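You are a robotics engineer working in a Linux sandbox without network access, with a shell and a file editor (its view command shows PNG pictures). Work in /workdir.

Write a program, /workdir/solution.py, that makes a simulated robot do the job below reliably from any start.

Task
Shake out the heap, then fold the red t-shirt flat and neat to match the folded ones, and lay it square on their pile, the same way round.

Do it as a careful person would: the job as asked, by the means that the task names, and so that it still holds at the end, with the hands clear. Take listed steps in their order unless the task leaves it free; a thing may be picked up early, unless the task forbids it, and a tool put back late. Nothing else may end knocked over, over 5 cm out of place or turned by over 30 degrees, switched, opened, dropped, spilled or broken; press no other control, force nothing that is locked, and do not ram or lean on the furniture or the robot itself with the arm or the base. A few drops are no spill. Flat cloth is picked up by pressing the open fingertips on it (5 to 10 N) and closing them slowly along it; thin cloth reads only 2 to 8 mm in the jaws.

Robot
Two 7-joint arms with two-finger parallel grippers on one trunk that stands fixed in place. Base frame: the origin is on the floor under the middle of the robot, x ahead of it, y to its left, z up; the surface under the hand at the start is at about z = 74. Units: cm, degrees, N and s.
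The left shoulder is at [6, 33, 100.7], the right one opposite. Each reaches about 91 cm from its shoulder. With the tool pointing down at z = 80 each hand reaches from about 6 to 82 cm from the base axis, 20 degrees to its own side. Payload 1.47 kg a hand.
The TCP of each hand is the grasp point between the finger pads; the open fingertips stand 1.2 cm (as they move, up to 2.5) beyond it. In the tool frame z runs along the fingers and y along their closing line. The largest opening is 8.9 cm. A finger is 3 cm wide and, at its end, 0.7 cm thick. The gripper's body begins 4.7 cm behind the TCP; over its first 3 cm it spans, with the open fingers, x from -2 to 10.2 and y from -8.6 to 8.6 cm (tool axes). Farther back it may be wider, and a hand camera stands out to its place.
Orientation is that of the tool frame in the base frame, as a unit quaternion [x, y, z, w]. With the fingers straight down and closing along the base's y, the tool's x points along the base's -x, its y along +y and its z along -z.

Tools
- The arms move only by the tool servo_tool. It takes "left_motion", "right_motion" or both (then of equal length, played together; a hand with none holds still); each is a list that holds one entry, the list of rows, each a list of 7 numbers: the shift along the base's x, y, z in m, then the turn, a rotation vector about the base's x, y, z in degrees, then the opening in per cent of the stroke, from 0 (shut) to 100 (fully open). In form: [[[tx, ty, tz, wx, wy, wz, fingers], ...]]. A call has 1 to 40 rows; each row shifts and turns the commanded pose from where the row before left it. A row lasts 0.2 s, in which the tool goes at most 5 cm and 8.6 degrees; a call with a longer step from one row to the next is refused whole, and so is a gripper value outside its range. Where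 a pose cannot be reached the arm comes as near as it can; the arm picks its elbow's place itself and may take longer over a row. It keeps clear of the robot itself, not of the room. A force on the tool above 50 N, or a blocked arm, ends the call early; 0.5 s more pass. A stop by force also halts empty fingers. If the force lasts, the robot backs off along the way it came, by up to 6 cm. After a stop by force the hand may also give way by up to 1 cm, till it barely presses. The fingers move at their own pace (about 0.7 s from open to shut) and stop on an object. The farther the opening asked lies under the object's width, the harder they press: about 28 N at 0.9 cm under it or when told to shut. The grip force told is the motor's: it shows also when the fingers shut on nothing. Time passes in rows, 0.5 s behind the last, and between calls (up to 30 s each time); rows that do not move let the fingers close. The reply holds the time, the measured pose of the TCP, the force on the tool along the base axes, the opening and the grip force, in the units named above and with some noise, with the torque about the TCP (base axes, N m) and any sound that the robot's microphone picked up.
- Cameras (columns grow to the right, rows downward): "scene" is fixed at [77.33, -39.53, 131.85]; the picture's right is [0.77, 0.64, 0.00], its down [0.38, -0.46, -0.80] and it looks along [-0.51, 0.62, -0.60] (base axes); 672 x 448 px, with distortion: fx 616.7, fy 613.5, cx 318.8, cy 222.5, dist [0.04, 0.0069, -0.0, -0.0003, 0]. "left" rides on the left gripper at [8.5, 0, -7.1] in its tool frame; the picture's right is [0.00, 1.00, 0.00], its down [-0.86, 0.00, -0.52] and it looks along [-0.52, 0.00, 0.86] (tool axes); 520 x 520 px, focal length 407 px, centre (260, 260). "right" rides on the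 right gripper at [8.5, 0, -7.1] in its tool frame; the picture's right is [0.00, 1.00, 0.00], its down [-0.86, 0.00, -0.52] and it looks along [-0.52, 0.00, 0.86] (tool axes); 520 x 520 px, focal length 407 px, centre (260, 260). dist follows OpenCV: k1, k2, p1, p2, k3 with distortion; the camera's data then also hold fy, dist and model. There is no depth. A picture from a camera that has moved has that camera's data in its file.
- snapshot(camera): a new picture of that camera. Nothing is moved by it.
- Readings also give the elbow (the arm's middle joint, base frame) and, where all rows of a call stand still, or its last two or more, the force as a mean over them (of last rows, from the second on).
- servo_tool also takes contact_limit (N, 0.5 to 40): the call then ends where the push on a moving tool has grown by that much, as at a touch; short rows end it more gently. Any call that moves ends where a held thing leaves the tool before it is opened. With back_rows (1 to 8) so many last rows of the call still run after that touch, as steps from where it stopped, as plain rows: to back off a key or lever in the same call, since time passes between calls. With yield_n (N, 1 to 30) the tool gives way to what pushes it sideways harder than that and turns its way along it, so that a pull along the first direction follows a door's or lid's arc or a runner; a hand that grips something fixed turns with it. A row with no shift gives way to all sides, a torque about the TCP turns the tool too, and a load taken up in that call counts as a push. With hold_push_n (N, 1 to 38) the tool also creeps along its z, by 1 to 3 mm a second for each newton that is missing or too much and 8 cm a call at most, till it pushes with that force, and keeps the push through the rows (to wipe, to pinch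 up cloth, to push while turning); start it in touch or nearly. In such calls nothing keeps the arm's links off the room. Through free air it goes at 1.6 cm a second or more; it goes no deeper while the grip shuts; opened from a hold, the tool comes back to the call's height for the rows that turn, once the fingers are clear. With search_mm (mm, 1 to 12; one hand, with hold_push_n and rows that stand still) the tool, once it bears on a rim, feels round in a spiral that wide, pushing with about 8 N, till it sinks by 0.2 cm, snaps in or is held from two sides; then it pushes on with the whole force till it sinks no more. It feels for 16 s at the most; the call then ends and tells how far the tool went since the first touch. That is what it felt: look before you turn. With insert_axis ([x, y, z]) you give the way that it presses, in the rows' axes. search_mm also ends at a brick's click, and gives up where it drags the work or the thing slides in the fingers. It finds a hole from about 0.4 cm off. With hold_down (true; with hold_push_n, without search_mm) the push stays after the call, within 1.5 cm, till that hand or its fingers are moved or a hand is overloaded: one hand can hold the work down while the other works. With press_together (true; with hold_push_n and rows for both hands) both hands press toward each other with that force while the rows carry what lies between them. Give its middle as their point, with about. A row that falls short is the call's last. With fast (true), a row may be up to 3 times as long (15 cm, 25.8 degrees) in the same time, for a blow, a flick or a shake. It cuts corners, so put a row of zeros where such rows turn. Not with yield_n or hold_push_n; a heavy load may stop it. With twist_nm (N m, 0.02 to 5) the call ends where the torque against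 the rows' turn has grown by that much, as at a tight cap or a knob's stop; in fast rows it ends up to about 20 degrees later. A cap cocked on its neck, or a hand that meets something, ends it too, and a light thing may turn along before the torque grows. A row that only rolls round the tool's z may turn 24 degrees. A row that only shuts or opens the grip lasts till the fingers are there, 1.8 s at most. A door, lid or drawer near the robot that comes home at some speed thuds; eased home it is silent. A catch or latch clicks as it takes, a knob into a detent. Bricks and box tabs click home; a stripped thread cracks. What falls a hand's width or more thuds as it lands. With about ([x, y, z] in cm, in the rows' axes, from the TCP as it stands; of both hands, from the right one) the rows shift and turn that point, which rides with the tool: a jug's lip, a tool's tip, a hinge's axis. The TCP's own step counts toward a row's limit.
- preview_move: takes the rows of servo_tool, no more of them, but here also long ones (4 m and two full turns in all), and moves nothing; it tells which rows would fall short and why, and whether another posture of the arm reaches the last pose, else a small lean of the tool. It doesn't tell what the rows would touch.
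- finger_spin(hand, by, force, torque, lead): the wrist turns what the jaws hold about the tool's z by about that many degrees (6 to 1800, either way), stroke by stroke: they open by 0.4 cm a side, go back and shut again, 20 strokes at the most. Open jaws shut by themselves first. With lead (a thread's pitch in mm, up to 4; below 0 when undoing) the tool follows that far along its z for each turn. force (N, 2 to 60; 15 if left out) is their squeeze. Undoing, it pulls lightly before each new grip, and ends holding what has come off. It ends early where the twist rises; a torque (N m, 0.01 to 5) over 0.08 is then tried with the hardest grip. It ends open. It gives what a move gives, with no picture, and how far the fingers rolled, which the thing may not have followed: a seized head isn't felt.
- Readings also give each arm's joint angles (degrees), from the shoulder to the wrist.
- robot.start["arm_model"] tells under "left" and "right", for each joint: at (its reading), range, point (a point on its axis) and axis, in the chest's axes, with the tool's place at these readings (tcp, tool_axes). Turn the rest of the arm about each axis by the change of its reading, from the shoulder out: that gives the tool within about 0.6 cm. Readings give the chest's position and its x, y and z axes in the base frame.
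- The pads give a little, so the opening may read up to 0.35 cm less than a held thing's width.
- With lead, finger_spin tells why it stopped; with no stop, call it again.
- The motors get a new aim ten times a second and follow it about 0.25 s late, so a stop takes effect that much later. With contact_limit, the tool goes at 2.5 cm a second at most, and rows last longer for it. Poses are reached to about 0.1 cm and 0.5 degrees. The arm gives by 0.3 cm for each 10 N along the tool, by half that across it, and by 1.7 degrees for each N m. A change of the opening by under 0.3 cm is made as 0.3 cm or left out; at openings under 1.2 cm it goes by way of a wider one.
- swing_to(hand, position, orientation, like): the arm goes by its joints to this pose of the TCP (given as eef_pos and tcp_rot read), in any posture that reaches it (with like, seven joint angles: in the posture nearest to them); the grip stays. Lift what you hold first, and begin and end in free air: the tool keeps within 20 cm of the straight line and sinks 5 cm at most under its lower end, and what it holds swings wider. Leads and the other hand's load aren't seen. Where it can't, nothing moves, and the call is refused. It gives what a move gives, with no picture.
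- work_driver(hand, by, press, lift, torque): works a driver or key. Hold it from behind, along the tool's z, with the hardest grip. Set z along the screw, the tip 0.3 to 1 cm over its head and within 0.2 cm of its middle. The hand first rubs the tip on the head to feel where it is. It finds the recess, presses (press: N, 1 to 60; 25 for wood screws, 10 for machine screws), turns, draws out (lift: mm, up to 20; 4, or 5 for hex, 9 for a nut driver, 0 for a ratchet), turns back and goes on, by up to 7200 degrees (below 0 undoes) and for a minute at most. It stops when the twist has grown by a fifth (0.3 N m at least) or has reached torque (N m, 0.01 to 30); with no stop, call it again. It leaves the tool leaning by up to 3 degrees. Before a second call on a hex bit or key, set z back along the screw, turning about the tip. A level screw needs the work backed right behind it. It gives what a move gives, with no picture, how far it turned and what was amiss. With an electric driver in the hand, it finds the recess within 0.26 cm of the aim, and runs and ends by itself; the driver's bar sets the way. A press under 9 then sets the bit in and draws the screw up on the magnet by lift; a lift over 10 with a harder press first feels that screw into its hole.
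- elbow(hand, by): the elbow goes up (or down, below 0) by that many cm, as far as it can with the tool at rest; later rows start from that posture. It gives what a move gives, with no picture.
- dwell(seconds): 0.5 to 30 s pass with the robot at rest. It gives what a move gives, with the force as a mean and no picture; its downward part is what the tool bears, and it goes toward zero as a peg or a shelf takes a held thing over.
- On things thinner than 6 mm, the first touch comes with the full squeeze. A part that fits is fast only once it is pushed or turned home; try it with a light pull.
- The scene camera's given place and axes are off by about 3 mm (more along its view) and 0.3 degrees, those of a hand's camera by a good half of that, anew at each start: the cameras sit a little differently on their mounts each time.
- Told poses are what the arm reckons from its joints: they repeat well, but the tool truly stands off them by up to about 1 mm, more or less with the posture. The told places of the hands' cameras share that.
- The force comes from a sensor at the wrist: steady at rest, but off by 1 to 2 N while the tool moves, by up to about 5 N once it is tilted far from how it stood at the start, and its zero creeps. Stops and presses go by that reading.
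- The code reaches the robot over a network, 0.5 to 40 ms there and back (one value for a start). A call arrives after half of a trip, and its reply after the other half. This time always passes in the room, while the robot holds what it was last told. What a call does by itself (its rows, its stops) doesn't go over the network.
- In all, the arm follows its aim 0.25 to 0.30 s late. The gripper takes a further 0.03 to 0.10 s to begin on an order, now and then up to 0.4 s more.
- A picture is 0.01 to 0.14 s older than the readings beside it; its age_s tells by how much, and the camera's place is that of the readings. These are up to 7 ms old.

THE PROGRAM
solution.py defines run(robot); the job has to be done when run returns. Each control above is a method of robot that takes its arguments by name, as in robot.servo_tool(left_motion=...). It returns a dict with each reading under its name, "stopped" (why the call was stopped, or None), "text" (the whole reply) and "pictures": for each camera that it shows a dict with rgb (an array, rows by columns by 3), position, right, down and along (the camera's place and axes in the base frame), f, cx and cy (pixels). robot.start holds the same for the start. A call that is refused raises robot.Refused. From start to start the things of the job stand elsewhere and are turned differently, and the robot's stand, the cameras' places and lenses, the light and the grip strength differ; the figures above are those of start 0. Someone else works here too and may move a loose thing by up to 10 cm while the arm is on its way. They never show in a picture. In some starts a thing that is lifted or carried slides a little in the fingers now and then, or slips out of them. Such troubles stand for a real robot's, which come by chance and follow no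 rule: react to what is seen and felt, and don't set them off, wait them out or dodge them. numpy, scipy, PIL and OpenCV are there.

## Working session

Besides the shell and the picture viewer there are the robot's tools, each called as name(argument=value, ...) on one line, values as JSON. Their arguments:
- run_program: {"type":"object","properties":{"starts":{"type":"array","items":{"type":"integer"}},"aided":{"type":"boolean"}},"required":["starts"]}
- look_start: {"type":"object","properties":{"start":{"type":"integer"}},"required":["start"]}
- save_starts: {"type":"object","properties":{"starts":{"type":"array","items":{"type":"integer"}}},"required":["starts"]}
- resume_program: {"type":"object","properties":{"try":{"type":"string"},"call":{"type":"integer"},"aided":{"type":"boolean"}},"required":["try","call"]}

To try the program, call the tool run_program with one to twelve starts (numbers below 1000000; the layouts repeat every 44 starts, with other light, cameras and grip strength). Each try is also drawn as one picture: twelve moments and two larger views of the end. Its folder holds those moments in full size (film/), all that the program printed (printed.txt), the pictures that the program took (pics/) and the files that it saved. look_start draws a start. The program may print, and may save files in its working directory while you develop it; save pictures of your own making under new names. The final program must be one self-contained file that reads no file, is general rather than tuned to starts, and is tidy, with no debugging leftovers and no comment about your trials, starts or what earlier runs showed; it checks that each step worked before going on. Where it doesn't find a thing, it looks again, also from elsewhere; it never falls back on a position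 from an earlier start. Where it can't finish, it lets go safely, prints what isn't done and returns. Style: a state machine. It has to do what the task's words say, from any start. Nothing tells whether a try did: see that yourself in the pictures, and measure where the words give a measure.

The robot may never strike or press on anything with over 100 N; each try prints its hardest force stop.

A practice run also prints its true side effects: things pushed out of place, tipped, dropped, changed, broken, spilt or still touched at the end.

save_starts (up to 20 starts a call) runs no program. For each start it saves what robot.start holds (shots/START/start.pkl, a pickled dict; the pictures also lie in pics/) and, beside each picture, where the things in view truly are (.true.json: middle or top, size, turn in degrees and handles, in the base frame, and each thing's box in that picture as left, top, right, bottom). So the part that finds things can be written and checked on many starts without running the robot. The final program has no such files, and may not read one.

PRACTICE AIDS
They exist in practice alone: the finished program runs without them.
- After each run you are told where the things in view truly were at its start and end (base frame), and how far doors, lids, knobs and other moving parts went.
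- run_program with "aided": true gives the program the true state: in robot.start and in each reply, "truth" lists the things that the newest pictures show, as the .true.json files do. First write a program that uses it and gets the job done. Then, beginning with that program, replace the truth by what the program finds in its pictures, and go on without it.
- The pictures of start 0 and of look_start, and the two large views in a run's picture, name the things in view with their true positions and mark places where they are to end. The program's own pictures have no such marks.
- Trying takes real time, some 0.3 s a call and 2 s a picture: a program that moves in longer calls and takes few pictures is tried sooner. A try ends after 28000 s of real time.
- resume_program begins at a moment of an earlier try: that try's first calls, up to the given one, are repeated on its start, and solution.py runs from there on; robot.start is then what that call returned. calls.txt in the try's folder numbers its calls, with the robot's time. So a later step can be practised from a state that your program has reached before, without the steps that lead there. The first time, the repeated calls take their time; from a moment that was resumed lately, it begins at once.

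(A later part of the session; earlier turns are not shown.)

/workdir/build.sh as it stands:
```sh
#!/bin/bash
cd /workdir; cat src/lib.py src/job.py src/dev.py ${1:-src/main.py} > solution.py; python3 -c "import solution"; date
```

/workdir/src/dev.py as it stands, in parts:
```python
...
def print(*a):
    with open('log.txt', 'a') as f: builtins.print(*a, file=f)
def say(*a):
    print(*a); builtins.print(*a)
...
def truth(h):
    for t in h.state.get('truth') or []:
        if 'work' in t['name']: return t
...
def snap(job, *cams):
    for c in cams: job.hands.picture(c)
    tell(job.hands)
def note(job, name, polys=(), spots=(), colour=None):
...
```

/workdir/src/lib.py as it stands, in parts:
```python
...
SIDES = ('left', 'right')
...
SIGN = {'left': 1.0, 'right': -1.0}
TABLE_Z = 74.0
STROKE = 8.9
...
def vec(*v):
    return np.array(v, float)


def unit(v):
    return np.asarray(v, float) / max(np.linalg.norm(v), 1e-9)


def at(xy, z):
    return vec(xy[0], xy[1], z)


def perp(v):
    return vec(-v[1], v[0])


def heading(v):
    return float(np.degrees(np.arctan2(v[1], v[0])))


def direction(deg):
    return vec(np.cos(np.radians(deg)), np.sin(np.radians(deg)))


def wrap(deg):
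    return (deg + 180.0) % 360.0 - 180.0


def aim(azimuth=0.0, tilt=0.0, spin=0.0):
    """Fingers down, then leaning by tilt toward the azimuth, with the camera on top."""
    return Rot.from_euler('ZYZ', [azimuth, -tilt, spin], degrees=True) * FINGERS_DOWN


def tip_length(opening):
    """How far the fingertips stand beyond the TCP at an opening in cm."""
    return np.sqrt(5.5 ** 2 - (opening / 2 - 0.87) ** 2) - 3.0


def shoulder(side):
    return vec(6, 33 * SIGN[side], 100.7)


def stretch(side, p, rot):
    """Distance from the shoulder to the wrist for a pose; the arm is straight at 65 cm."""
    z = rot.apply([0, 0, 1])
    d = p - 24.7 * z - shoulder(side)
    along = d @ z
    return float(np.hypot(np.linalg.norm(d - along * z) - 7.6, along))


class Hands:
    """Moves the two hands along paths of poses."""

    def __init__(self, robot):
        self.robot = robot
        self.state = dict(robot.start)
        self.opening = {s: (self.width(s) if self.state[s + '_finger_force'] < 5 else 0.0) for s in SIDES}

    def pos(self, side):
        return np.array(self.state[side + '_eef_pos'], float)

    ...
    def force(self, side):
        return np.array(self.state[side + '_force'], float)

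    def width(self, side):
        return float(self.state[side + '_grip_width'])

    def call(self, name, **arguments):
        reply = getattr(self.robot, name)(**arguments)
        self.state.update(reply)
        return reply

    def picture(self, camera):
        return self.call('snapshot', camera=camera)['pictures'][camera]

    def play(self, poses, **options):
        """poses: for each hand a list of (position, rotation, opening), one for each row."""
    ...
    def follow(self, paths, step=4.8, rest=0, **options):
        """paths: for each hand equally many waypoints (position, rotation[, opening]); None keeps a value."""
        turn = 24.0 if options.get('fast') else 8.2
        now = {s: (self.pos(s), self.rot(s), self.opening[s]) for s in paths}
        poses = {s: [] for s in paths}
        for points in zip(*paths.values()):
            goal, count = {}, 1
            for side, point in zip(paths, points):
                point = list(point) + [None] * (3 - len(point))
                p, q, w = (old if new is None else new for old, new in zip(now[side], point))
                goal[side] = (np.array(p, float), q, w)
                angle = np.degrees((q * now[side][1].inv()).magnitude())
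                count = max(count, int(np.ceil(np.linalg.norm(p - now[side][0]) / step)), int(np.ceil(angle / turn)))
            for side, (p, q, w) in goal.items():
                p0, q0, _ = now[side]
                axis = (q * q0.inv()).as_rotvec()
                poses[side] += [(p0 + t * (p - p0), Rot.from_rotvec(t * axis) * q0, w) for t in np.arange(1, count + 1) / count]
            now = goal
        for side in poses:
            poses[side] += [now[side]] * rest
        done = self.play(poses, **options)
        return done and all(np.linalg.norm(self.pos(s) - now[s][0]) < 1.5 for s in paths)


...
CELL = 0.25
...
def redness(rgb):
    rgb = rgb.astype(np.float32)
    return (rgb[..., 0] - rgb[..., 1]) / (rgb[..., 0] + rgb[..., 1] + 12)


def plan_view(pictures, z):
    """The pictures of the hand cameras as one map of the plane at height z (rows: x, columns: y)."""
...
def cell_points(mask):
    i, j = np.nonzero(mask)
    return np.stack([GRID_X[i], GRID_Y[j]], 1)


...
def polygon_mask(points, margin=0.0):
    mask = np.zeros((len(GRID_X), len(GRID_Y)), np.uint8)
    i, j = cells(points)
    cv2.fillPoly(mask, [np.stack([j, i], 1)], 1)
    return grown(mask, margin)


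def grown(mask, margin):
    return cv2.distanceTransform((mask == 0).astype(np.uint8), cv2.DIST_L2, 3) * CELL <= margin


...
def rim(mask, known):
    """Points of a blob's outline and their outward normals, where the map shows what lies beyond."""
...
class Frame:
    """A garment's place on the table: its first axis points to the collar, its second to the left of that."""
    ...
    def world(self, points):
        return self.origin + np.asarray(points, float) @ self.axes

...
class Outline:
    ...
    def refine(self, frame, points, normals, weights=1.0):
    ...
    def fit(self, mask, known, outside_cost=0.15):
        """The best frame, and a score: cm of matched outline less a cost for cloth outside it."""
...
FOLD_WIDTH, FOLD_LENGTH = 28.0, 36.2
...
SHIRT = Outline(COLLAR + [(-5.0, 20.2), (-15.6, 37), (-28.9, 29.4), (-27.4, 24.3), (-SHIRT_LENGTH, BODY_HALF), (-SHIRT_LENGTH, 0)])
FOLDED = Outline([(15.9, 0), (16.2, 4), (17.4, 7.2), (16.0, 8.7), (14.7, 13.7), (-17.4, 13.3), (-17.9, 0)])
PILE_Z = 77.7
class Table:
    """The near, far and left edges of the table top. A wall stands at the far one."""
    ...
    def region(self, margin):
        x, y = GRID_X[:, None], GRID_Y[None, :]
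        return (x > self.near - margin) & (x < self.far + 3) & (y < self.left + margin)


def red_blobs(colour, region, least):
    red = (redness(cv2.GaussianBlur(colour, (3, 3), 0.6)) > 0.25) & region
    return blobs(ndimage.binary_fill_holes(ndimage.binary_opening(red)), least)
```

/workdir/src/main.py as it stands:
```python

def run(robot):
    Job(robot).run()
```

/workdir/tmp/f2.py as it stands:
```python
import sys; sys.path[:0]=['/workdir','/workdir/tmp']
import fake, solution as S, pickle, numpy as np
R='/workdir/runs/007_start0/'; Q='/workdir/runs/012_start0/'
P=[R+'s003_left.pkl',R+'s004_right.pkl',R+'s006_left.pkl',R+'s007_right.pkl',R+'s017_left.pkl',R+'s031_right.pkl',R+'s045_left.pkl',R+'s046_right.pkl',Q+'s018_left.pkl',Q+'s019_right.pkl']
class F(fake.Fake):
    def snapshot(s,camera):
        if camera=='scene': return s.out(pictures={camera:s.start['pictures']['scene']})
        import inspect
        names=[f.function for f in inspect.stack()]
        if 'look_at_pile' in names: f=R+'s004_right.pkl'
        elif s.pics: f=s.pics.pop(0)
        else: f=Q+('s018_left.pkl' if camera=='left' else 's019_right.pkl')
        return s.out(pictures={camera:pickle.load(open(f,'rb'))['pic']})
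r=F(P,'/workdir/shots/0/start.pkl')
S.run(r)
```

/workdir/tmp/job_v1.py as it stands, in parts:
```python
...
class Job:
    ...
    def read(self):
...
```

```bash
cd /workdir && python3 - <<'EOF'
s=open('src/lib.py').read()
s=s.replace('''class Hands:
''','''class Setback(Exception):
    """A step did not work."""


class Hands:
''')
s=s.replace('''        return done and all(np.linalg.norm(self.pos(s) - now[s][0]) < 1.5 for s in paths)
''','''        return done and all(np.linalg.norm(self.pos(s) - now[s][0]) < 2.0 for s in paths)

    def move(self, paths, **options):
        if not self.follow(paths, **options):
            raise Setback('a move was cut short')

    def swing(self, side, position, rot, yaw):
        """Goes to a pose by the joints, with the elbow up and the wrist unwound."""
        azimuth = heading(position[:2] - shoulder(side)[:2])
        like = [-SIGN[side] * azimuth, 0, 0, 90, 0, 70, SIGN[side] * wrap(yaw - azimuth)]
        try:
            self.call('swing_to', hand=side, position=position.tolist(), orientation=rot.as_quat().tolist(), like=[float(v) for v in like])
        except self.robot.Refused as refusal:
            say('swing refused', side, position, refusal)
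            self.move({side: [(position, rot)]})

    def is_twisted(self, side):
        return abs(self.state[side + '_joint angles'][2]) > 40
''')
open('src/lib.py','w').write(s)
EOF
cat > src/job.py <<'EOF'

# ---------------------------------------------------------------- how the hands stand

NEAREST, REACH = 19.0, 60.5
HAND_HULL = np.array([(x, y * sign, z) for sign in (1, -1) for x, y, z in
                      ((10.5, 5, -4.7), (10.5, 5, -11), (2.5, 8.7, -5), (-2.5, 8.7, -5), (-6, 5, -16), (0, 3, 2.5))])


def strain(side, p, rot, wall):
    """By how many cm a pose is out of the arm's easy reach or too near the wall."""
    span = stretch(side, p, rot)
    return max(span - REACH, NEAREST - span, 0) + 2 * max(p[0] + rot.apply(HAND_HULL)[:, 0].max() + 2.5 - wall, 0)


def leaning(side, p, yaw, wall, lean=(0.0, 0.0)):
    """The tool turned to yaw with its fingers leaning by lean (degrees toward x and y), and further as reach and the wall need."""
    outward = unit(p[:2] - shoulder(side)[:2])
    best = (np.inf, None)
    for extra in sorted(range(-45, 110, 3), key=abs):
        v = lean + extra * outward
        rot = aim(heading(v), np.linalg.norm(v), yaw - heading(v))
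        best = min(best, (strain(side, p, rot, wall), rot), key=lambda item: item[0])
        if best[0] == 0:
            break
    return best[1]


def pinch_stance(side, xy, closing, wall, later_turn, least_tilt=0):
    """Yaw and lean that put both fingertips down at xy, closing as nearly as reach allows along closing."""
    outward = heading(xy - shoulder(side)[:2])
    options = []
    for flip in (90, -90):
        for twist in range(-90, 91, 10):
            spin = wrap(heading(closing) + flip + twist - outward)
            wind = max(abs(spin), abs(spin + later_turn))
            tilts = (t for t in range(least_tilt, 61, 10) if strain(side, at(xy, 78), aim(outward + spin, t), wall) < 1)
            tilt = next(tilts, None) if wind < 140 else None
            if tilt is not None:
                options.append((abs(twist) + 0.5 * tilt + 0.05 * wind, outward + spin, tilt))
    if not options:
        raise Setback('the cloth is out of reach')
    return min(options)[1:]


class Pushes:
    """Pushes with two fingertips on the pile's sides and near end. Places in the plane are complex numbers here."""

    GYRATION = 14.0
    STANCES = (('right', 25), ('left', 25), ('right', 0))

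    def __init__(self):
        edges = ((90, 14.2, range(-8, 11, 2)), (-90, 14.2, range(-10, 9, 2)), (0, 18.0, range(-6, 7, 2)))
        rows = [(inward, depth, offset, travel) for inward, depth, offsets in edges for offset in offsets
                for travel in (*np.arange(1.0, 8), *np.arange(8.0, 29, 2)) if abs(offset) * travel < self.GYRATION ** 2]
        self.inward, depth, self.offset, self.travel = np.array(rows).T
        self.way = np.exp(1j * np.radians(self.inward))
        self.place = (1j * self.offset - depth - 1.4) * self.way

    def after(self, origin, angle, part=1.0):
        turn = -part * self.travel * self.offset / self.GYRATION ** 2
        return origin + part * self.travel * np.sinc(turn / (2 * np.pi)) * self.way * np.exp(1j * (angle + turn / 2)), angle + turn

    def stances(self, origin, angle):
        """For each stance, which pushes the arm reaches from beginning to end."""
        for side, tilt in self.STANCES:
            fine = (self.inward != 0) | (tilt > 0)
            for (o, a), gap in (((origin, angle), 3.5), (self.after(origin, angle), 0.0)):
                wrist = o + np.exp(1j * a) * (self.place - (gap + 26 * np.sin(np.radians(tilt))) * self.way)
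                fine = fine & (np.abs(np.abs(wrist - complex(*shoulder(side)[:2])) - 47.5) < 20.5)
            yield fine

    def best(self, pile, goal, place_weight, left_limit):
        """The first of the one or two pushes that take the pile nearest to the goal: its stance and the frames on the way."""
        start = complex(*pile.origin), np.radians(pile.angle)

        def effort(origin, angle):
            allowed = np.any(list(self.stances(origin, angle)), axis=0) & (self.after(origin, angle)[0].imag < left_limit)
            return np.where(allowed, 0.8 + 0.02 * self.travel, np.inf)

        def miss(origin, angle):
            return np.hypot(place_weight * np.abs(origin - complex(*goal.origin)), 12 * (angle - np.radians(goal.angle)))

        first = self.after(*start)
        column = first[0][:, None], first[1][:, None]
        total = effort(*start) + np.minimum(miss(*first), (effort(*column) + miss(*self.after(*column))).min(1))
        k = int(np.argmin(total))
        if total[k] >= miss(*start):
            return None
        stance = next(s for s, fine in zip(self.STANCES, self.stances(*start)) if fine[k])
        poses = (self.after(*start, part) for part in np.linspace(0, 1, 2 + int(self.travel[k] / 3)))
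        frames = [Frame((o[k].real, o[k].imag), np.degrees(a[k])) for o, a in poses]
        return stance, vec(self.place[k].real, self.place[k].imag), self.inward[k], frames


# ---------------------------------------------------------------- the job

class View:
    """What the hand cameras show of the shirt."""

    def __init__(self, pictures, table, pile, z=TABLE_Z + 0.4):
        self.colour, seen = plan_view(pictures, z)
        self.known = seen & table.region(8)
        if pile:
            self.known &= ~polygon_mask(pile.world(FOLDED.corners), 3.0)
        parts = red_blobs(self.colour, self.known, 40)
        if not parts:
            raise Setback('the shirt is not in view')
        self.mask = parts[0]
        self.points = cell_points(self.mask)

    def tip(self, score, inset=2.5):
        """A place to pinch just inside the end of the cloth that scores highest, and the way that end points."""
        end = self.points[np.argmax(score)]
        way = unit(end - self.points[np.linalg.norm(self.points - end, axis=1) < 8].mean(0))
        return end - inset * way, way

    def lane(self, point, way):
        """How far the cloth reaches behind and ahead of a point along a line through it."""
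        offsets = self.points - point
        along = offsets[np.abs(offsets @ perp(way)) < 0.5] @ way
        return (along.min(), along.max()) if len(along) else (0.0, 0.0)

    def print_area(self):
        inner = ~grown(~self.mask, 1.0)
        return np.sum(inner & (redness(self.colour) < 0.2)) * CELL ** 2


class Job:
    def __init__(self, robot):
        self.hands = Hands(robot)
        self.pushes = Pushes()
        self.table = self.pile = self.home = self.view = self.frame = None
        self.yaw = {s: 0.0 for s in SIDES}

    # ---- looking

    def lookout(self, side):
        near, left = (self.table.near, self.table.left) if self.table else (27.0, 52.0)
        return vec(near + 17, left - (22 if side == 'left' else 60), 133), aim(0, 40), STROKE

    def withdraw(self, sides=SIDES):
        hands = self.hands
        hands.follow({s: [self.lookout(s)] for s in sides})
        for side in sides:
            position, rot, _ = self.lookout(side)
            if hands.is_twisted(side) or np.linalg.norm(hands.pos(side) - position) > 2:
                hands.swing(side, position, rot, 0)

    def look(self, z=TABLE_Z + 0.4):
        self.withdraw()
        self.view = View([self.hands.picture(s) for s in SIDES], self.table, self.pile, z)
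        return self.view

    def find_pile(self, picture, z=PILE_Z):
        colour, seen = plan_view([picture], z)
        fits = [FOLDED.fit(m, seen, 0.005) for m in red_blobs(colour, self.table.region(6), 500)]
        frame, score = max(fits, key=lambda item: item[1], default=(None, 0))
        if frame: print('pile', frame.origin, frame.angle, score)
        if frame: note(self, 'pile', polys=[frame.world(FOLDED.corners)], colour=colour)
        return frame if score > 50 else None

    def look_at_pile(self, expected, z=PILE_Z):
        for shift in ((-6, 0), (-10, -8), (-10, 10)):
            self.hands.follow({'right': [(at(expected.origin + shift, 133), aim(0, 34), STROKE)]})
            pile = self.find_pile(self.hands.picture('right'), z)
            if pile:
                return pile
        raise Setback('the pile is not in view')

    def free_middle(self):
        """The middle of the free stretch of table between the pile and the table's left edge."""
        right = max(self.pile.world(FOLDED.corners)[:, 1].max(), self.table.left - 80)
        return (self.table.left + right) / 2

    # ---- handling

    def pose(self, side, p, yaw, lean=(0.0, 0.0)):
        return vec(*p), leaning(side, vec(*p), yaw, self.table.far, lean)

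    def hover(self, side, p, yaw, lean, opening):
        """Brings a free hand to a place above p, well off the wall."""
        above = vec(min(p[0], self.table.far - 19), p[1], p[2] + 17)
        self.hands.swing(side, *self.pose(side, above, yaw, lean), yaw)
        self.hands.opening[side] = opening

    def pinch(self, spots, opening=5.0, later_turn=0.0, floor=TABLE_Z, least_tilt=None):
        """spots: for each hand the place and the closing direction. Presses the fingertips down and shuts them."""
        hands, paths = self.hands, {}
        for side, (xy, closing) in sorted(spots.items(), key=lambda item: -item[1][0][0]):
            self.yaw[side], tilt = pinch_stance(side, xy, closing, self.table.far, later_turn, (least_tilt or {}).get(side, 0))
            rot = aim(self.yaw[side], tilt)
            low = at(xy, floor + 0.9 + 1.5 * np.sin(np.radians(tilt))) - tip_length(opening) * rot.apply([0, 0, 1])
            self.hover(side, low, self.yaw[side], tilt * direction(self.yaw[side]), opening)
            paths[side] = [(low + vec(0, 0, 6), rot), (low + vec(0, 0, 3), rot), (low + vec(0, 0, 1), rot), (low, rot)]
            print('  stance', side, xy, round(self.yaw[side]), tilt)
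        hands.move(paths)
        rest = {s: hands.force(s)[2] for s in spots}
        press = dict(hold_push_n=7.0, insert_axis=[0, 0, -1])
        for _ in range(4):
            hands.follow({s: [(None, None)] for s in spots}, rest=3, **press)
            if all(hands.force(s)[2] - rest[s] > 4 for s in spots):
                break
        for _ in range(4):
            closing = {s: [(hands.pos(s) + vec(0, 0, 0.04 * k), hands.rot(s), max(hands.width(s) * (1 - k / 5) - 0.5 * (hands.width(s) < 1.5), 0))
                           for k in range(1, 6)] for s in spots}
            if hands.play(closing, **press):
                break

    def check_hold(self, sides):
        if any(self.hands.width(s) < 0.08 for s in sides):
            raise Setback('a hand is empty')

    def carry(self, paths, lean=None, **options):
        """paths: for each hand the waypoints of its grip; lean: for each hand how its fingers are to lean."""
        lean = lean or {}
        self.hands.move({s: [self.pose(s, p, self.yaw[s], lean.get(s, (0, 0))) for p in points] for s, points in paths.items()}, **options)
        self.check_hold(paths)

    def held_line(self):
        """The way from the right hand's grip to the left one's."""
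        return (self.hands.pos('left') - self.hands.pos('right'))[:2]

    def carry_line(self, middles, span, across=vec(0, 1), **options):
        """Carries the held edge, which runs from the right hand along across, through the given places of its middle."""
        self.carry({s: [vec(*m) + at(SIGN[s] * span / 2 * across, 0) for m in middles] for s in SIDES}, **options)

    def swing_line(self, middle, span, across=vec(0, 1), lean=None):
        """Takes the held edge to a new middle and turns it, and the hands with it, till it runs along across."""
        hands, lean = self.hands, lean or {}
        start, angle = (hands.pos('left') + hands.pos('right')) / 2, heading(self.held_line())
        turn = wrap(heading(across) - angle)
        paths = {s: [] for s in SIDES}
        for t in np.linspace(0, 1, 3 + int(abs(turn) / 15))[1:]:
            for side in SIDES:
                p = start + t * (middle - start) + at(SIGN[side] * span / 2 * direction(angle + t * turn), 0)
                paths[side].append(self.pose(side, p, self.yaw[side] + t * turn, lean.get(side, (0, 0))))
        hands.move(paths)
        for side in SIDES:
            self.yaw[side] += turn
        self.check_hold(SIDES)

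    def raise_hands(self, sides, by):
        self.carry({s: [self.hands.pos(s) + vec(0, 0, by)] for s in sides})

    def tighten(self, most, force=3.5):
        """Draws the hands apart till the cloth between them is taut; returns their distance."""
        hands, across = self.hands, at(unit(self.held_line()), 0)
        hands.follow({s: [(hands.pos(s) + SIGN[s] * most / 2 * across, None)] for s in SIDES}, contact_limit=force)
        return float(np.linalg.norm(self.held_line()))

    def shake(self, sides, times, depth=12.0):
        hands = self.hands
        hands.play({s: [(hands.pos(s) - vec(0, 0, dz), hands.rot(s), 0.0) for dz in (depth, 0) * times + (0,)] for s in sides}, fast=True)
        self.check_hold(sides)

    def let_go(self, sides, opening=4.5):
        hands = self.hands
        hands.follow({s: [(hands.pos(s) + vec(0, 0, 0.05), None, opening)] for s in sides}, rest=1)
        hands.follow({s: [(hands.pos(s) + vec(0, 0, 9) - 3 * hands.rot(s).apply([0, 0, 1]), None)] for s in sides})

    # ---- sliding the pile

    def push_pile(self, stance, place, inward, frames):
        """One push with the open fingertips against the lowest shirt."""
        hands, (side, tilt) = self.hands, stance
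        spin = 0 if tilt else 180

        def pose(frame, gap=0.0, lift=0.0):
            rot = aim(frame.angle + inward, tilt, spin)
            tips = at(frame.world(place - gap * direction(inward)), TABLE_Z + 0.7 + tilt / 60 + lift)
            return tips - tip_length(STROKE) * rot.apply([0, 0, 1]), rot, STROKE

        first, last = frames[0], frames[-1]
        self.hover(side, pose(first, 3.5)[0], first.angle + inward + spin, tilt * direction(first.angle + inward), STROKE)
        hands.move({side: [pose(first, 3.5, 6)]})
        hands.move({side: [pose(first, 3.5)]}, contact_limit=8.0)
        hands.follow({side: [pose(frame) for frame in frames]}, step=1.6)
        back = hands.pos(side) - at(3 * direction(last.angle + inward), 0)
        hands.follow({side: [(back, None), self.pose(side, back + vec(0, 0, 22), last.angle + inward + spin)]})
        say('push', stance, inward, place, '->', last.origin, round(last.angle))
        if side == 'left':
            self.withdraw(['left'])

    def drag_pile(self, goal):
        """Presses the open fingertips on the pile and draws it to the goal."""
        hands, spot = self.hands, self.pile.world((-2, 0))
        yaw = heading(spot - shoulder('right')[:2])
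        top = at(spot, PILE_Z + 1.0 + tip_length(STROKE))
        self.hover('right', top, yaw, (0, 0), STROKE)
        hands.move({'right': [(top + vec(0, 0, 2), aim(yaw)), (top, None)]})
        press = dict(hold_push_n=8.0, insert_axis=[0, 0, -1])
        hands.follow({'right': [(None, None)]}, rest=7, **press)
        shift = goal.origin - self.pile.origin
        hands.follow({'right': [(hands.pos('right') + at(shift + 1.2 * unit(shift), 0), None)]}, step=1.2, **press)
        hands.follow({'right': [(hands.pos('right') + vec(0, 0, 14), None)]})
        say('drag', shift)

    def slide_pile(self, goal, loaded):
        """Pushes the pile, and drags it if nothing lies on it, till it stands at the goal."""
        for _ in range(6):
            off, turn = np.linalg.norm(self.pile.origin - goal.origin), abs(wrap(self.pile.angle - goal.angle))
            if off < 2.0 and turn < 7:
                return
            if loaded:
                push = self.pushes.best(self.pile, goal, 1.0, np.inf)
            else:
                push = self.pushes.best(self.pile, goal, 0.15, goal.origin[1] + 2) if turn >= 7 else None
            if push:
                self.push_pile(*push)
            elif loaded or off < 2.0:
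                return
            else:
                self.drag_pile(goal)
            self.pile = self.look_at_pile(push[-1][-1] if push else goal, PILE_Z + 1.2 * loaded)
            say('  at', self.pile.origin, round(self.pile.angle), 'goal', goal.origin, round(goal.angle))

    # ---- states

    def survey(self):
        hands = self.hands
        for side in SIDES:
            position, rot, _ = self.lookout(side)
            position[1] = 22 if side == 'left' else -48
            hands.swing(side, position, rot, 0)
        pictures = [hands.picture(s) for s in SIDES]
        self.table = Table(pictures)
        print('table', vars(self.table))
        self.pile = self.find_pile(pictures[1])
        return 'shake_out'

    def shake_out(self):
        hands, table = self.hands, self.table
        view = self.look()
        middle = view.points.mean(0)
        spot, way = view.tip(np.linalg.norm(view.points - middle, axis=1))
        note(self, 'heap', spots=[spot])
        self.pinch({'right': (spot, perp(way))}, 6.0)
        x = float(np.clip(table.near + 22, 44, 50))
        y = self.free_middle() - 12
        self.raise_hands(['right'], 14)
        self.yaw['right'] = 30.0
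        aside = vec(40, y + 50, 135)
        hands.follow({'left': [(aside, aim(0, 50))]})
        self.carry({'right': [at(spot, 112), (x, y, 162)]})
        self.shake(['right'], 3)
        self.carry({'right': [(x, y, 152), (x, y - 34, 116)]})
        hands.follow({'left': [(vec(x - 6, y + 10, 122), aim(0, 35))]})
        view = self.view = View([hands.picture('left')], table, self.pile)
        spot, way = view.tip(np.linalg.norm(view.points - hands.pos('right')[:2], axis=1), 2.2)
        note(self, 'tail', spots=[spot])
        self.pinch({'left': (spot, perp(way))}, 5.0)
        self.raise_hands(['left'], 15)
        self.yaw = {'left': 0.0, 'right': 0.0}
        y = self.free_middle()
        self.carry_line([(x + 4, y, 132)], 64)
        span = self.tighten(20) - 3
        say('D span', round(span + 3, 1))
        self.carry_line([(x + 4, y, 132)], span)
        self.shake(SIDES, 2)
        end = max(table.near + 3, 28)
        y = min(y, table.left - 6 - span / 2)
        self.carry_line([(end + 43, y, 120), (end + 6, y, 86), (end, y, 80)], span)
        self.let_go(SIDES)
        return 'spread'

    def spread(self):
        table = self.table
        view = self.look()
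        frame, score = SHIRT.fit(view.mask, view.known)
        grip = 19.5
        spots = {s: frame.world((-7.3, SIGN[s] * grip)) for s in SIDES}
        say('D fit', frame.origin, round(frame.angle), round(score), 'print', view.print_area())
        note(self, 'diag', polys=[frame.world(SHIRT.corners)], spots=spots.values())
        self.pinch({s: (spots[s], frame.up) for s in SIDES}, later_turn=-frame.angle)
        y = self.free_middle()
        self.raise_hands(SIDES, 9)
        self.swing_line(vec(42, y, 146), 2 * grip - 3)
        span = self.tighten(8, 2.5) - 1.5
        say('S span', round(span + 1.5, 1))
        self.carry_line([(42, y, 148)], span)
        self.shake(SIDES, 3)
        snap(self, 'scene')
        edge = table.near
        start, end = max(edge - 6, 16), min(table.far - 14, 77)
        self.carry_line([(start, y, 140), (start, y, 118), (edge + 22, y, 110), (end - 8, y, 88), (end, y, 78)], span)
        self.let_go(SIDES)
        self.frame = Frame((end + 7.3, y), 0)
        return 'fold_half'

    def fold_half(self):
        table, hands = self.table, self.hands
        view = self.look()
        points, normals = rim(view.mask, view.known)
        local = self.frame.local(points)
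        frame = SHIRT.refine(self.frame, points, normals, (local[:, 0] > -9) & (np.abs(local[:, 1]) < 18))
        low, high = view.lane(frame.world((-41, 0)), perp(frame.up))
        up = unit(frame.origin - frame.world((-41, (low + high) / 2)))
        across = perp(up)
        middle = frame.origin - (FOLD_LENGTH - 0.7) * up
        low, high = view.lane(middle, across)
        spots = {'left': middle + (high - 2.0) * across, 'right': middle + (low + 2.0) * across}
        span = high - low - 4.0
        say('S fit', frame.origin, round(frame.angle), round(heading(up)), 'sides', vec(low, high), 'print', view.print_area())
        note(self, 'flat', polys=[frame.world(SHIRT.corners)], spots=spots.values())
        snap(self, 'scene')
        middle = (spots['left'] + spots['right']) / 2
        goal = Frame((max(table.near + 4, 28), min(table.left - 26, 23)), 0)
        self.pinch({s: (spots[s], up) for s in SIDES}, 5.0, later_turn=wrap(goal.angle - heading(up)))
        self.carry_line([at(middle + 2 * up, 86), at(middle + 8 * up, 102), at(middle + 10 * up, 116)], span + 0.5, across)
        self.swing_line(at(goal.world((22, 0)), 118), span + 0.5, perp(goal.up))
        span = self.tighten(5, 2.5) - 0.5
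        say('H span', round(span, 1))
        snap(self, 'scene')
        start = min(46, table.far - 9 - goal.origin[0])
        self.carry_line([at(goal.world((start, 0)), 115)], span, perp(goal.up))
        self.carry_line([at(goal.world((start - 4, 0)), 106), at(goal.world((10, 0)), 82), at(goal.origin, 77.5)], span, perp(goal.up), lean={s: 25 * goal.up for s in SIDES})
        self.let_go(SIDES, 3.5)
        return 'draw_pile'

    def draw_pile(self):
        view = self.look(TABLE_Z + 0.7)
        note(self, 'halved')
        self.home = self.pile = self.look_at_pile(self.pile)
        x = max(self.table.near + 24, 47)
        for y in range(-33, -46, -1):
            goal = Frame((x, y), -35)
            if not np.any(view.mask & polygon_mask(goal.world(FOLDED.corners), 3.5)):
                break
        self.slide_pile(goal, loaded=False)
        return 'fold_sides'

    def fold_sides(self):
        table, hands = self.table, self.hands
        view = self.look(TABLE_Z + 0.7)
        points, normals = rim(view.mask, view.known)
        near = points[points[:, 0] < points[:, 0].min() + 8]
        frame = Frame((points[:, 0].min() + FOLD_LENGTH, (near[:, 1].min() + near[:, 1].max()) / 2), 0)
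        local = frame.local(points)
        frame = SHIRT.refine(frame, points, normals, (local[:, 0] > -8) & (np.abs(local[:, 1]) < 19))
        ends = [frame.world((0, v)) + view.lane(frame.world((0, v)), frame.up)[0] * frame.up for v in (-14, 14)]
        up = -perp(unit(ends[1] - ends[0]))
        line = frame.origin - FOLD_WIDTH / 2 * perp(up)
        low, high = view.lane(line, up)
        spots = {'left': line + (low + 2.0) * up, 'right': line + (high - 2.6) * up}
        span = high - low - 4.6
        say('half', frame.origin, round(frame.angle), round(heading(up)), 'line', vec(low, high), 'sides', vec(*view.lane(frame.origin - 32 * up, perp(up))))
        note(self, 'half', polys=[frame.world(SHIRT.corners)], spots=spots.values())
        goal, floor = self.pile, PILE_Z + 0.2
        self.pinch({s: (spots[s], perp(up)) for s in SIDES}, 5.0, later_turn=wrap(goal.angle - heading(up)), least_tilt={'left': 10 * (spots['left'][0] > 35)})
        middle = (spots['left'] + spots['right']) / 2
        lean = {'left': vec(0, -25), 'right': vec(0, 0)}
        self.carry_line([at(middle + 2 * perp(up), 86), at(middle + 8 * perp(up), 104)], span + 0.3, -up, lean=lean)
        u = low / 2 * 1.0 + 2.0 + span / 2 - 0.2
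        place = lambda s, h: at(goal.world((u, s - FOLD_WIDTH / 2)), floor + h)
        self.swing_line(place(2, 56), span + 0.3, -goal.up, lean)
        span += 0.3
        say('P', 'widths', hands.width('left'), hands.width('right'), 'pull', (hands.force('right') - hands.force('left'))[:2] @ unit(self.held_line()) / 2)
        snap(self, 'scene')
        self.carry_line([place(4, 52), place(18, 37), place(30, 28), place(35, 27)], span, -goal.up, lean=lean)
        snap(self, 'scene')
        self.carry_line([place(25, 27), place(12, 18), place(4, 7), place(1.5, 4)], span, -goal.up)
        snap(self, 'scene')
        self.let_go(SIDES, 3.5)
        return 'check'

    def check(self):
        hands, pile = self.hands, self.pile
        self.withdraw(['left'])
        hands.follow({'right': [(at(pile.origin - (6, 0), 133), aim(0, 34), STROKE)]})
        view = self.view = View([hands.picture('right')], self.table, None, PILE_Z + 1.5)
        say('packet length', [vec(*view.lane(pile.world((0, v)), pile.up)) for v in (11, 7, -7, -11)],
            'width', [vec(*view.lane(pile.world((u, 0)), perp(pile.up))) for u in (-15, 0, 12)])
        note(self, 'packet', polys=[pile.world(FOLDED.corners)])
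        side_views(self)
        return 'return_pile'

    def return_pile(self):
        self.slide_pile(self.home, loaded=True)
        return 'done'

    def run(self, state='survey'):
        for _ in range(12):
            if state == 'done':
                break
            print('STATE', state)
            try:
                state = getattr(self, state)()
            except Setback as setback:
                say('SETBACK in', state, setback)
                snap(self, 'scene', 'left', 'right')
                return
EOF
cat >> src/dev.py <<'EOF'
def side_views(job):
    h, pile = job.hands, job.pile
    p = at(pile.origin + (-8, 42), 92)
    h.follow({'left': [(p + vec(0, 0, 20), aim(-50, 70), STROKE), (p, aim(-80, 100), STROKE)]})
    snap(job, 'left')
    say('truth top', (truth(h) or {}).get('top_z'))
    h.follow({'left': [(p + vec(0, 0, 20), aim(-50, 70), STROKE)]})
    job.withdraw(['left'])
EOF
./build.sh; cat > tmp/t9.py <<'EOF'
import sys; sys.path[:0]=['/workdir']
from solution import *
import builtins,glob,re
L=[(l[0],l[1],l[2],l[3],l[4]) for l in pickle.load(open('/workdir/tmp/layouts.pkl','rb'))]
for d in glob.glob('/workdir/runs/01[45]_start*'):
    t=open(d+'/log.txt').read(); m=re.search(r'pile \[ *(\S+) +(\S+?) *\] (\S+)',t); k=int(d.split('start')[1])
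    near={18:30,22:25,25:30}.get(k) or float(re.search(r"near': (\S+),",t)[1])
    L.append((k,near,*map(float,m.groups())))
L.append((1,25,59,-55.2,-3)); L.sort(); pickle.dump(L,open('/workdir/tmp/all_layouts.pkl','wb'))
P=Pushes(); builtins.print(len(P.travel))
t0=time.time()
for k,near,x,y,a in L:
    home=Frame((x,y),a); goal=Frame((max(near+24,47),-35),-35); pile=home; out=[]
    for loaded,g in ((False,goal),(True,home)):
        for _ in range(6):
            off,turn=np.linalg.norm(pile.origin-g.origin),abs(wrap(pile.angle-g.angle))
            if off<2 and turn<7: break
            push=P.best(pile,g,1.0,np.inf) if loaded else (P.best(pile,g,.15,g.origin[1]+2) if turn>=7 else None)
            if push: pile=push[-1][-1]; out.append(f"{push[0][0][0]}{push[0][1]}/{push[2]:.0f}")
            elif loaded or off<2: break
            else: out.append(f'drag{off:.0f}'); pile=Frame(g.origin,pile.angle)
        out.append(f'[{np.linalg.norm(pile.origin-g.origin):.1f},{wrap(pile.angle-g.angle):.0f}]')
    builtins.print(k,round(near),round(x),round(y),round(a),' '.join(out))
builtins.print(time.time()-t0)
EOF
python3 tmp/t9.py
```

```text
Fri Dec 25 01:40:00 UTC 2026
468
0 30 56 -51 -16 r25/90 drag10 [0.0,1] r25/0 r0/-90 [0.2,-2]
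1 25 59 -55 -3 r25/90 drag16 [0.0,-1] l25/0 r0/-90 [0.8,2]
2 20 53 -48 -2 r25/90 drag10 [0.0,-2] l25/0 r25/-90 [0.7,0]
3 30 53 -42 2 r25/-90 r25/90 drag3 [0.0,1] r25/90 r25/-90 [0.4,0]
4 30 57 -50 16 r0/90 drag5 [0.0,4] r25/90 r0/-90 [0.2,1]
5 30 55 -39 17 r25/-90 r25/90 drag5 [0.0,1] r25/90 r25/-90 r0/90 [0.4,0]
6 20 43 -41 1 r25/-90 r0/90 [0.0,-0] r25/-90 r25/90 [0.0,0]
7 25 52 -49 11 r25/90 drag6 [0.0,-1] l25/0 r25/-90 [0.5,-3]
8 25 50 -47 15 r25/90 r0/-90 [1.5,-0] r25/90 r25/-90 [0.0,0]
9 35 61 -51 2 r25/90 drag6 [0.0,-0] r25/0 r0/-90 [0.6,1]
10 35 60 -39 -3 r0/-90 r25/90 drag4 [0.0,-1] r25/90 r0/-90 [0.5,1]
11 19 51 -53 -7 r25/90 drag11 [0.0,-0] l25/0 r25/-90 [0.2,0]
12 25 57 -48 -13 r25/90 drag13 [0.0,2] l25/0 r25/-90 [0.3,1]
13 25 50 -48 -9 r25/90 drag6 [0.0,3] l25/0 r25/-90 [0.4,-1]
14 35 55 -56 1 r0/90 drag3 [0.0,1] r0/-90 r25/-90 [0.2,-1]
15 25 56 -51 17 r0/90 drag10 [0.0,-0] l25/-90 r25/0 [0.1,1]
16 29 58 -57 9 r0/90 drag10 [0.0,2] r25/-90 r25/0 [0.4,0]
17 30 59 -53 -3 r25/90 drag10 [0.0,-1] r25/0 r0/-90 [0.8,2]
18 30 60 -52 4 r0/90 drag10 [0.0,2] l25/0 r25/-90 [0.5,-4]
19 25 58 -50 -4 r25/90 drag14 [0.0,2] l25/0 r25/-90 [1.2,1]
20 25 49 -54 17 r25/90 drag4 [0.0,-1] l25/0 r0/-90 [0.4,0]
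21 30 62 -50 -10 r25/90 drag13 [0.0,2] l25/0 r25/90 r0/-90 [0.3,-1]
22 25 49 -56 11 r25/90 drag4 [0.0,-1] l25/0 r25/-90 [0.6,0]
23 30 55 -40 21 r25/-90 r25/90 drag6 [0.0,2] r25/90 r25/-90 r0/90 [0.1,-1]
24 30 56 -50 14 r25/90 drag5 [0.0,2] r25/-90 r25/0 [0.5,1]
25 30 54 -54 2 r25/90 drag6 [0.0,-1] r25/0 r0/-90 [0.2,1]
26 30 52 -41 8 r25/-90 r25/90 drag2 [0.0,1] r25/90 r25/-90 r25/90 [0.4,1]
27 19 48 -53 5 r25/90 drag7 [0.0,-1] l25/0 r25/-90 [0.5,0]
28 30 56 -57 6 r0/90 drag7 [0.0,2] r25/-90 r25/0 [0.1,-1]
29 20 51 -53 16 r25/90 drag7 [0.0,-2] l25/0 r25/-90 [0.5,-4]
30 35 60 -57 6 r0/90 drag6 [0.0,2] r0/-90 r25/0 [0.1,-0]
31 25 46 -46 -1 r0/90 [1.0,-1] r25/-90 [0.0,0]
32 29 64 -46 4 r25/90 drag13 [0.0,4] r25/-90 r25/0 r0/90 [1.0,0]
33 30 64 -45 -4 r25/90 drag13 [0.0,2] l25/0 r25/90 r0/-90 [0.1,0]
34 35 60 -34 -12 r0/-90 r25/90 [1.3,-0] r0/-90 r25/90 [0.0,0]
35 20 51 -42 9 r25/90 r25/-90 drag6 [0.0,2] r25/90 r25/-90 [0.2,-0]
36 35 57 -46 -6 r25/90 [2.0,-1] r0/-90 [0.0,0]
37 25 52 -59 0 r0/90 drag10 [0.0,-0] l25/0 r0/-90 [0.2,-0]
38 25 51 -46 17 r25/-90 r25/90 drag6 [0.0,-0] r25/90 r25/-90 [0.3,1]
39 24 52 -50 -1 r25/90 drag8 [0.0,1] l25/0 r25/-90 [0.6,4]
40 25 54 -47 -8 r25/90 drag9 [0.0,-2] l25/0 r25/-90 [0.2,-1]
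41 30 55 -56 3 r25/90 drag8 [0.0,0] l25/0 r25/-90 [0.6,1]
42 25 47 -39 4 r25/-90 r25/90 [1.4,-1] r25/-90 r25/90 [0.0,0]
43 35 56 -51 -2 r25/90 drag4 [0.0,0] r25/90 r0/-90 [0.3,0]
9.383728504180908
```

```bash
cd /workdir && sed -i "s#R+'s017_left.pkl',R+'s031_right.pkl',#R+'s017_left.pkl',R+'s030_left.pkl',R+'s031_right.pkl',#" tmp/f2.py && sed -i "s/R+'s045_left.pkl',R+'s046_right.pkl',/Q+'s018_left.pkl',Q+'s019_right.pkl',/" tmp/f2.py && cd tmp/w && rm -f log.txt && time python3 ../f2.py | uniq | awk '!/REACH/ || (n++%6==0)' | head -40
```

```text
D span 84.0
D fit [ 63.2 -12. ] -45 117 print 34.625
S span 44.0
S fit [82.5 12.8] 0 -12 sides [-26.6  31.1] print 27.75
H span 58.8
push ('right', 25) 90.0 [ -6.  -15.6] -> [ 60.5 -42.5] -34
  at [ 56.2 -51.5] -17 goal [ 53.5 -35. ] -35
push ('right', 25) 90.0 [ -6.  -15.6] -> [ 60.5 -42.5] -34
  at [ 56.2 -51.5] -17 goal [ 53.5 -35. ] -35
push ('right', 25) 90.0 [ -6.  -15.6] -> [ 60.5 -42.5] -34
  at [ 56.2 -51.5] -17 goal [ 53.5 -35. ] -35
push ('right', 25) 90.0 [ -6.  -15.6] -> [ 60.5 -42.5] -34
  at [ 56.2 -51.5] -17 goal [ 53.5 -35. ] -35
push ('right', 25) 90.0 [ -6.  -15.6] -> [ 60.5 -42.5] -34
  at [ 56.2 -51.5] -17 goal [ 53.5 -35. ] -35
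push ('right', 25) 90.0 [ -6.  -15.6] -> [ 60.5 -42.5] -34
  at [ 56.2 -51.5] -17 goal [ 53.5 -35. ] -35
half [69.7 22.5] 2 0 line [-37.1  -2.4] sides [-26.6  21.9]
   REACH left [ 36. -48. 130.] 65.6
P widths 0.3 0.3 pull 0.0
   REACH left [ 37. -57. 132.] 75.5
   REACH left [ 40. -48. 121.] 64.9
   REACH left [ 37. -58.  83.] 72.6
   REACH left [ 36. -52.  93.] 64.9
packet length [array([0., 0.]), array([0., 0.]), array([0., 0.]), array([0., 0.])] width [array([38.2, 82.2]), array([0., 0.]), array([0., 0.])]
truth top None
real	0m3.696s
user	0m2.454s
sys	0m0.457s
```

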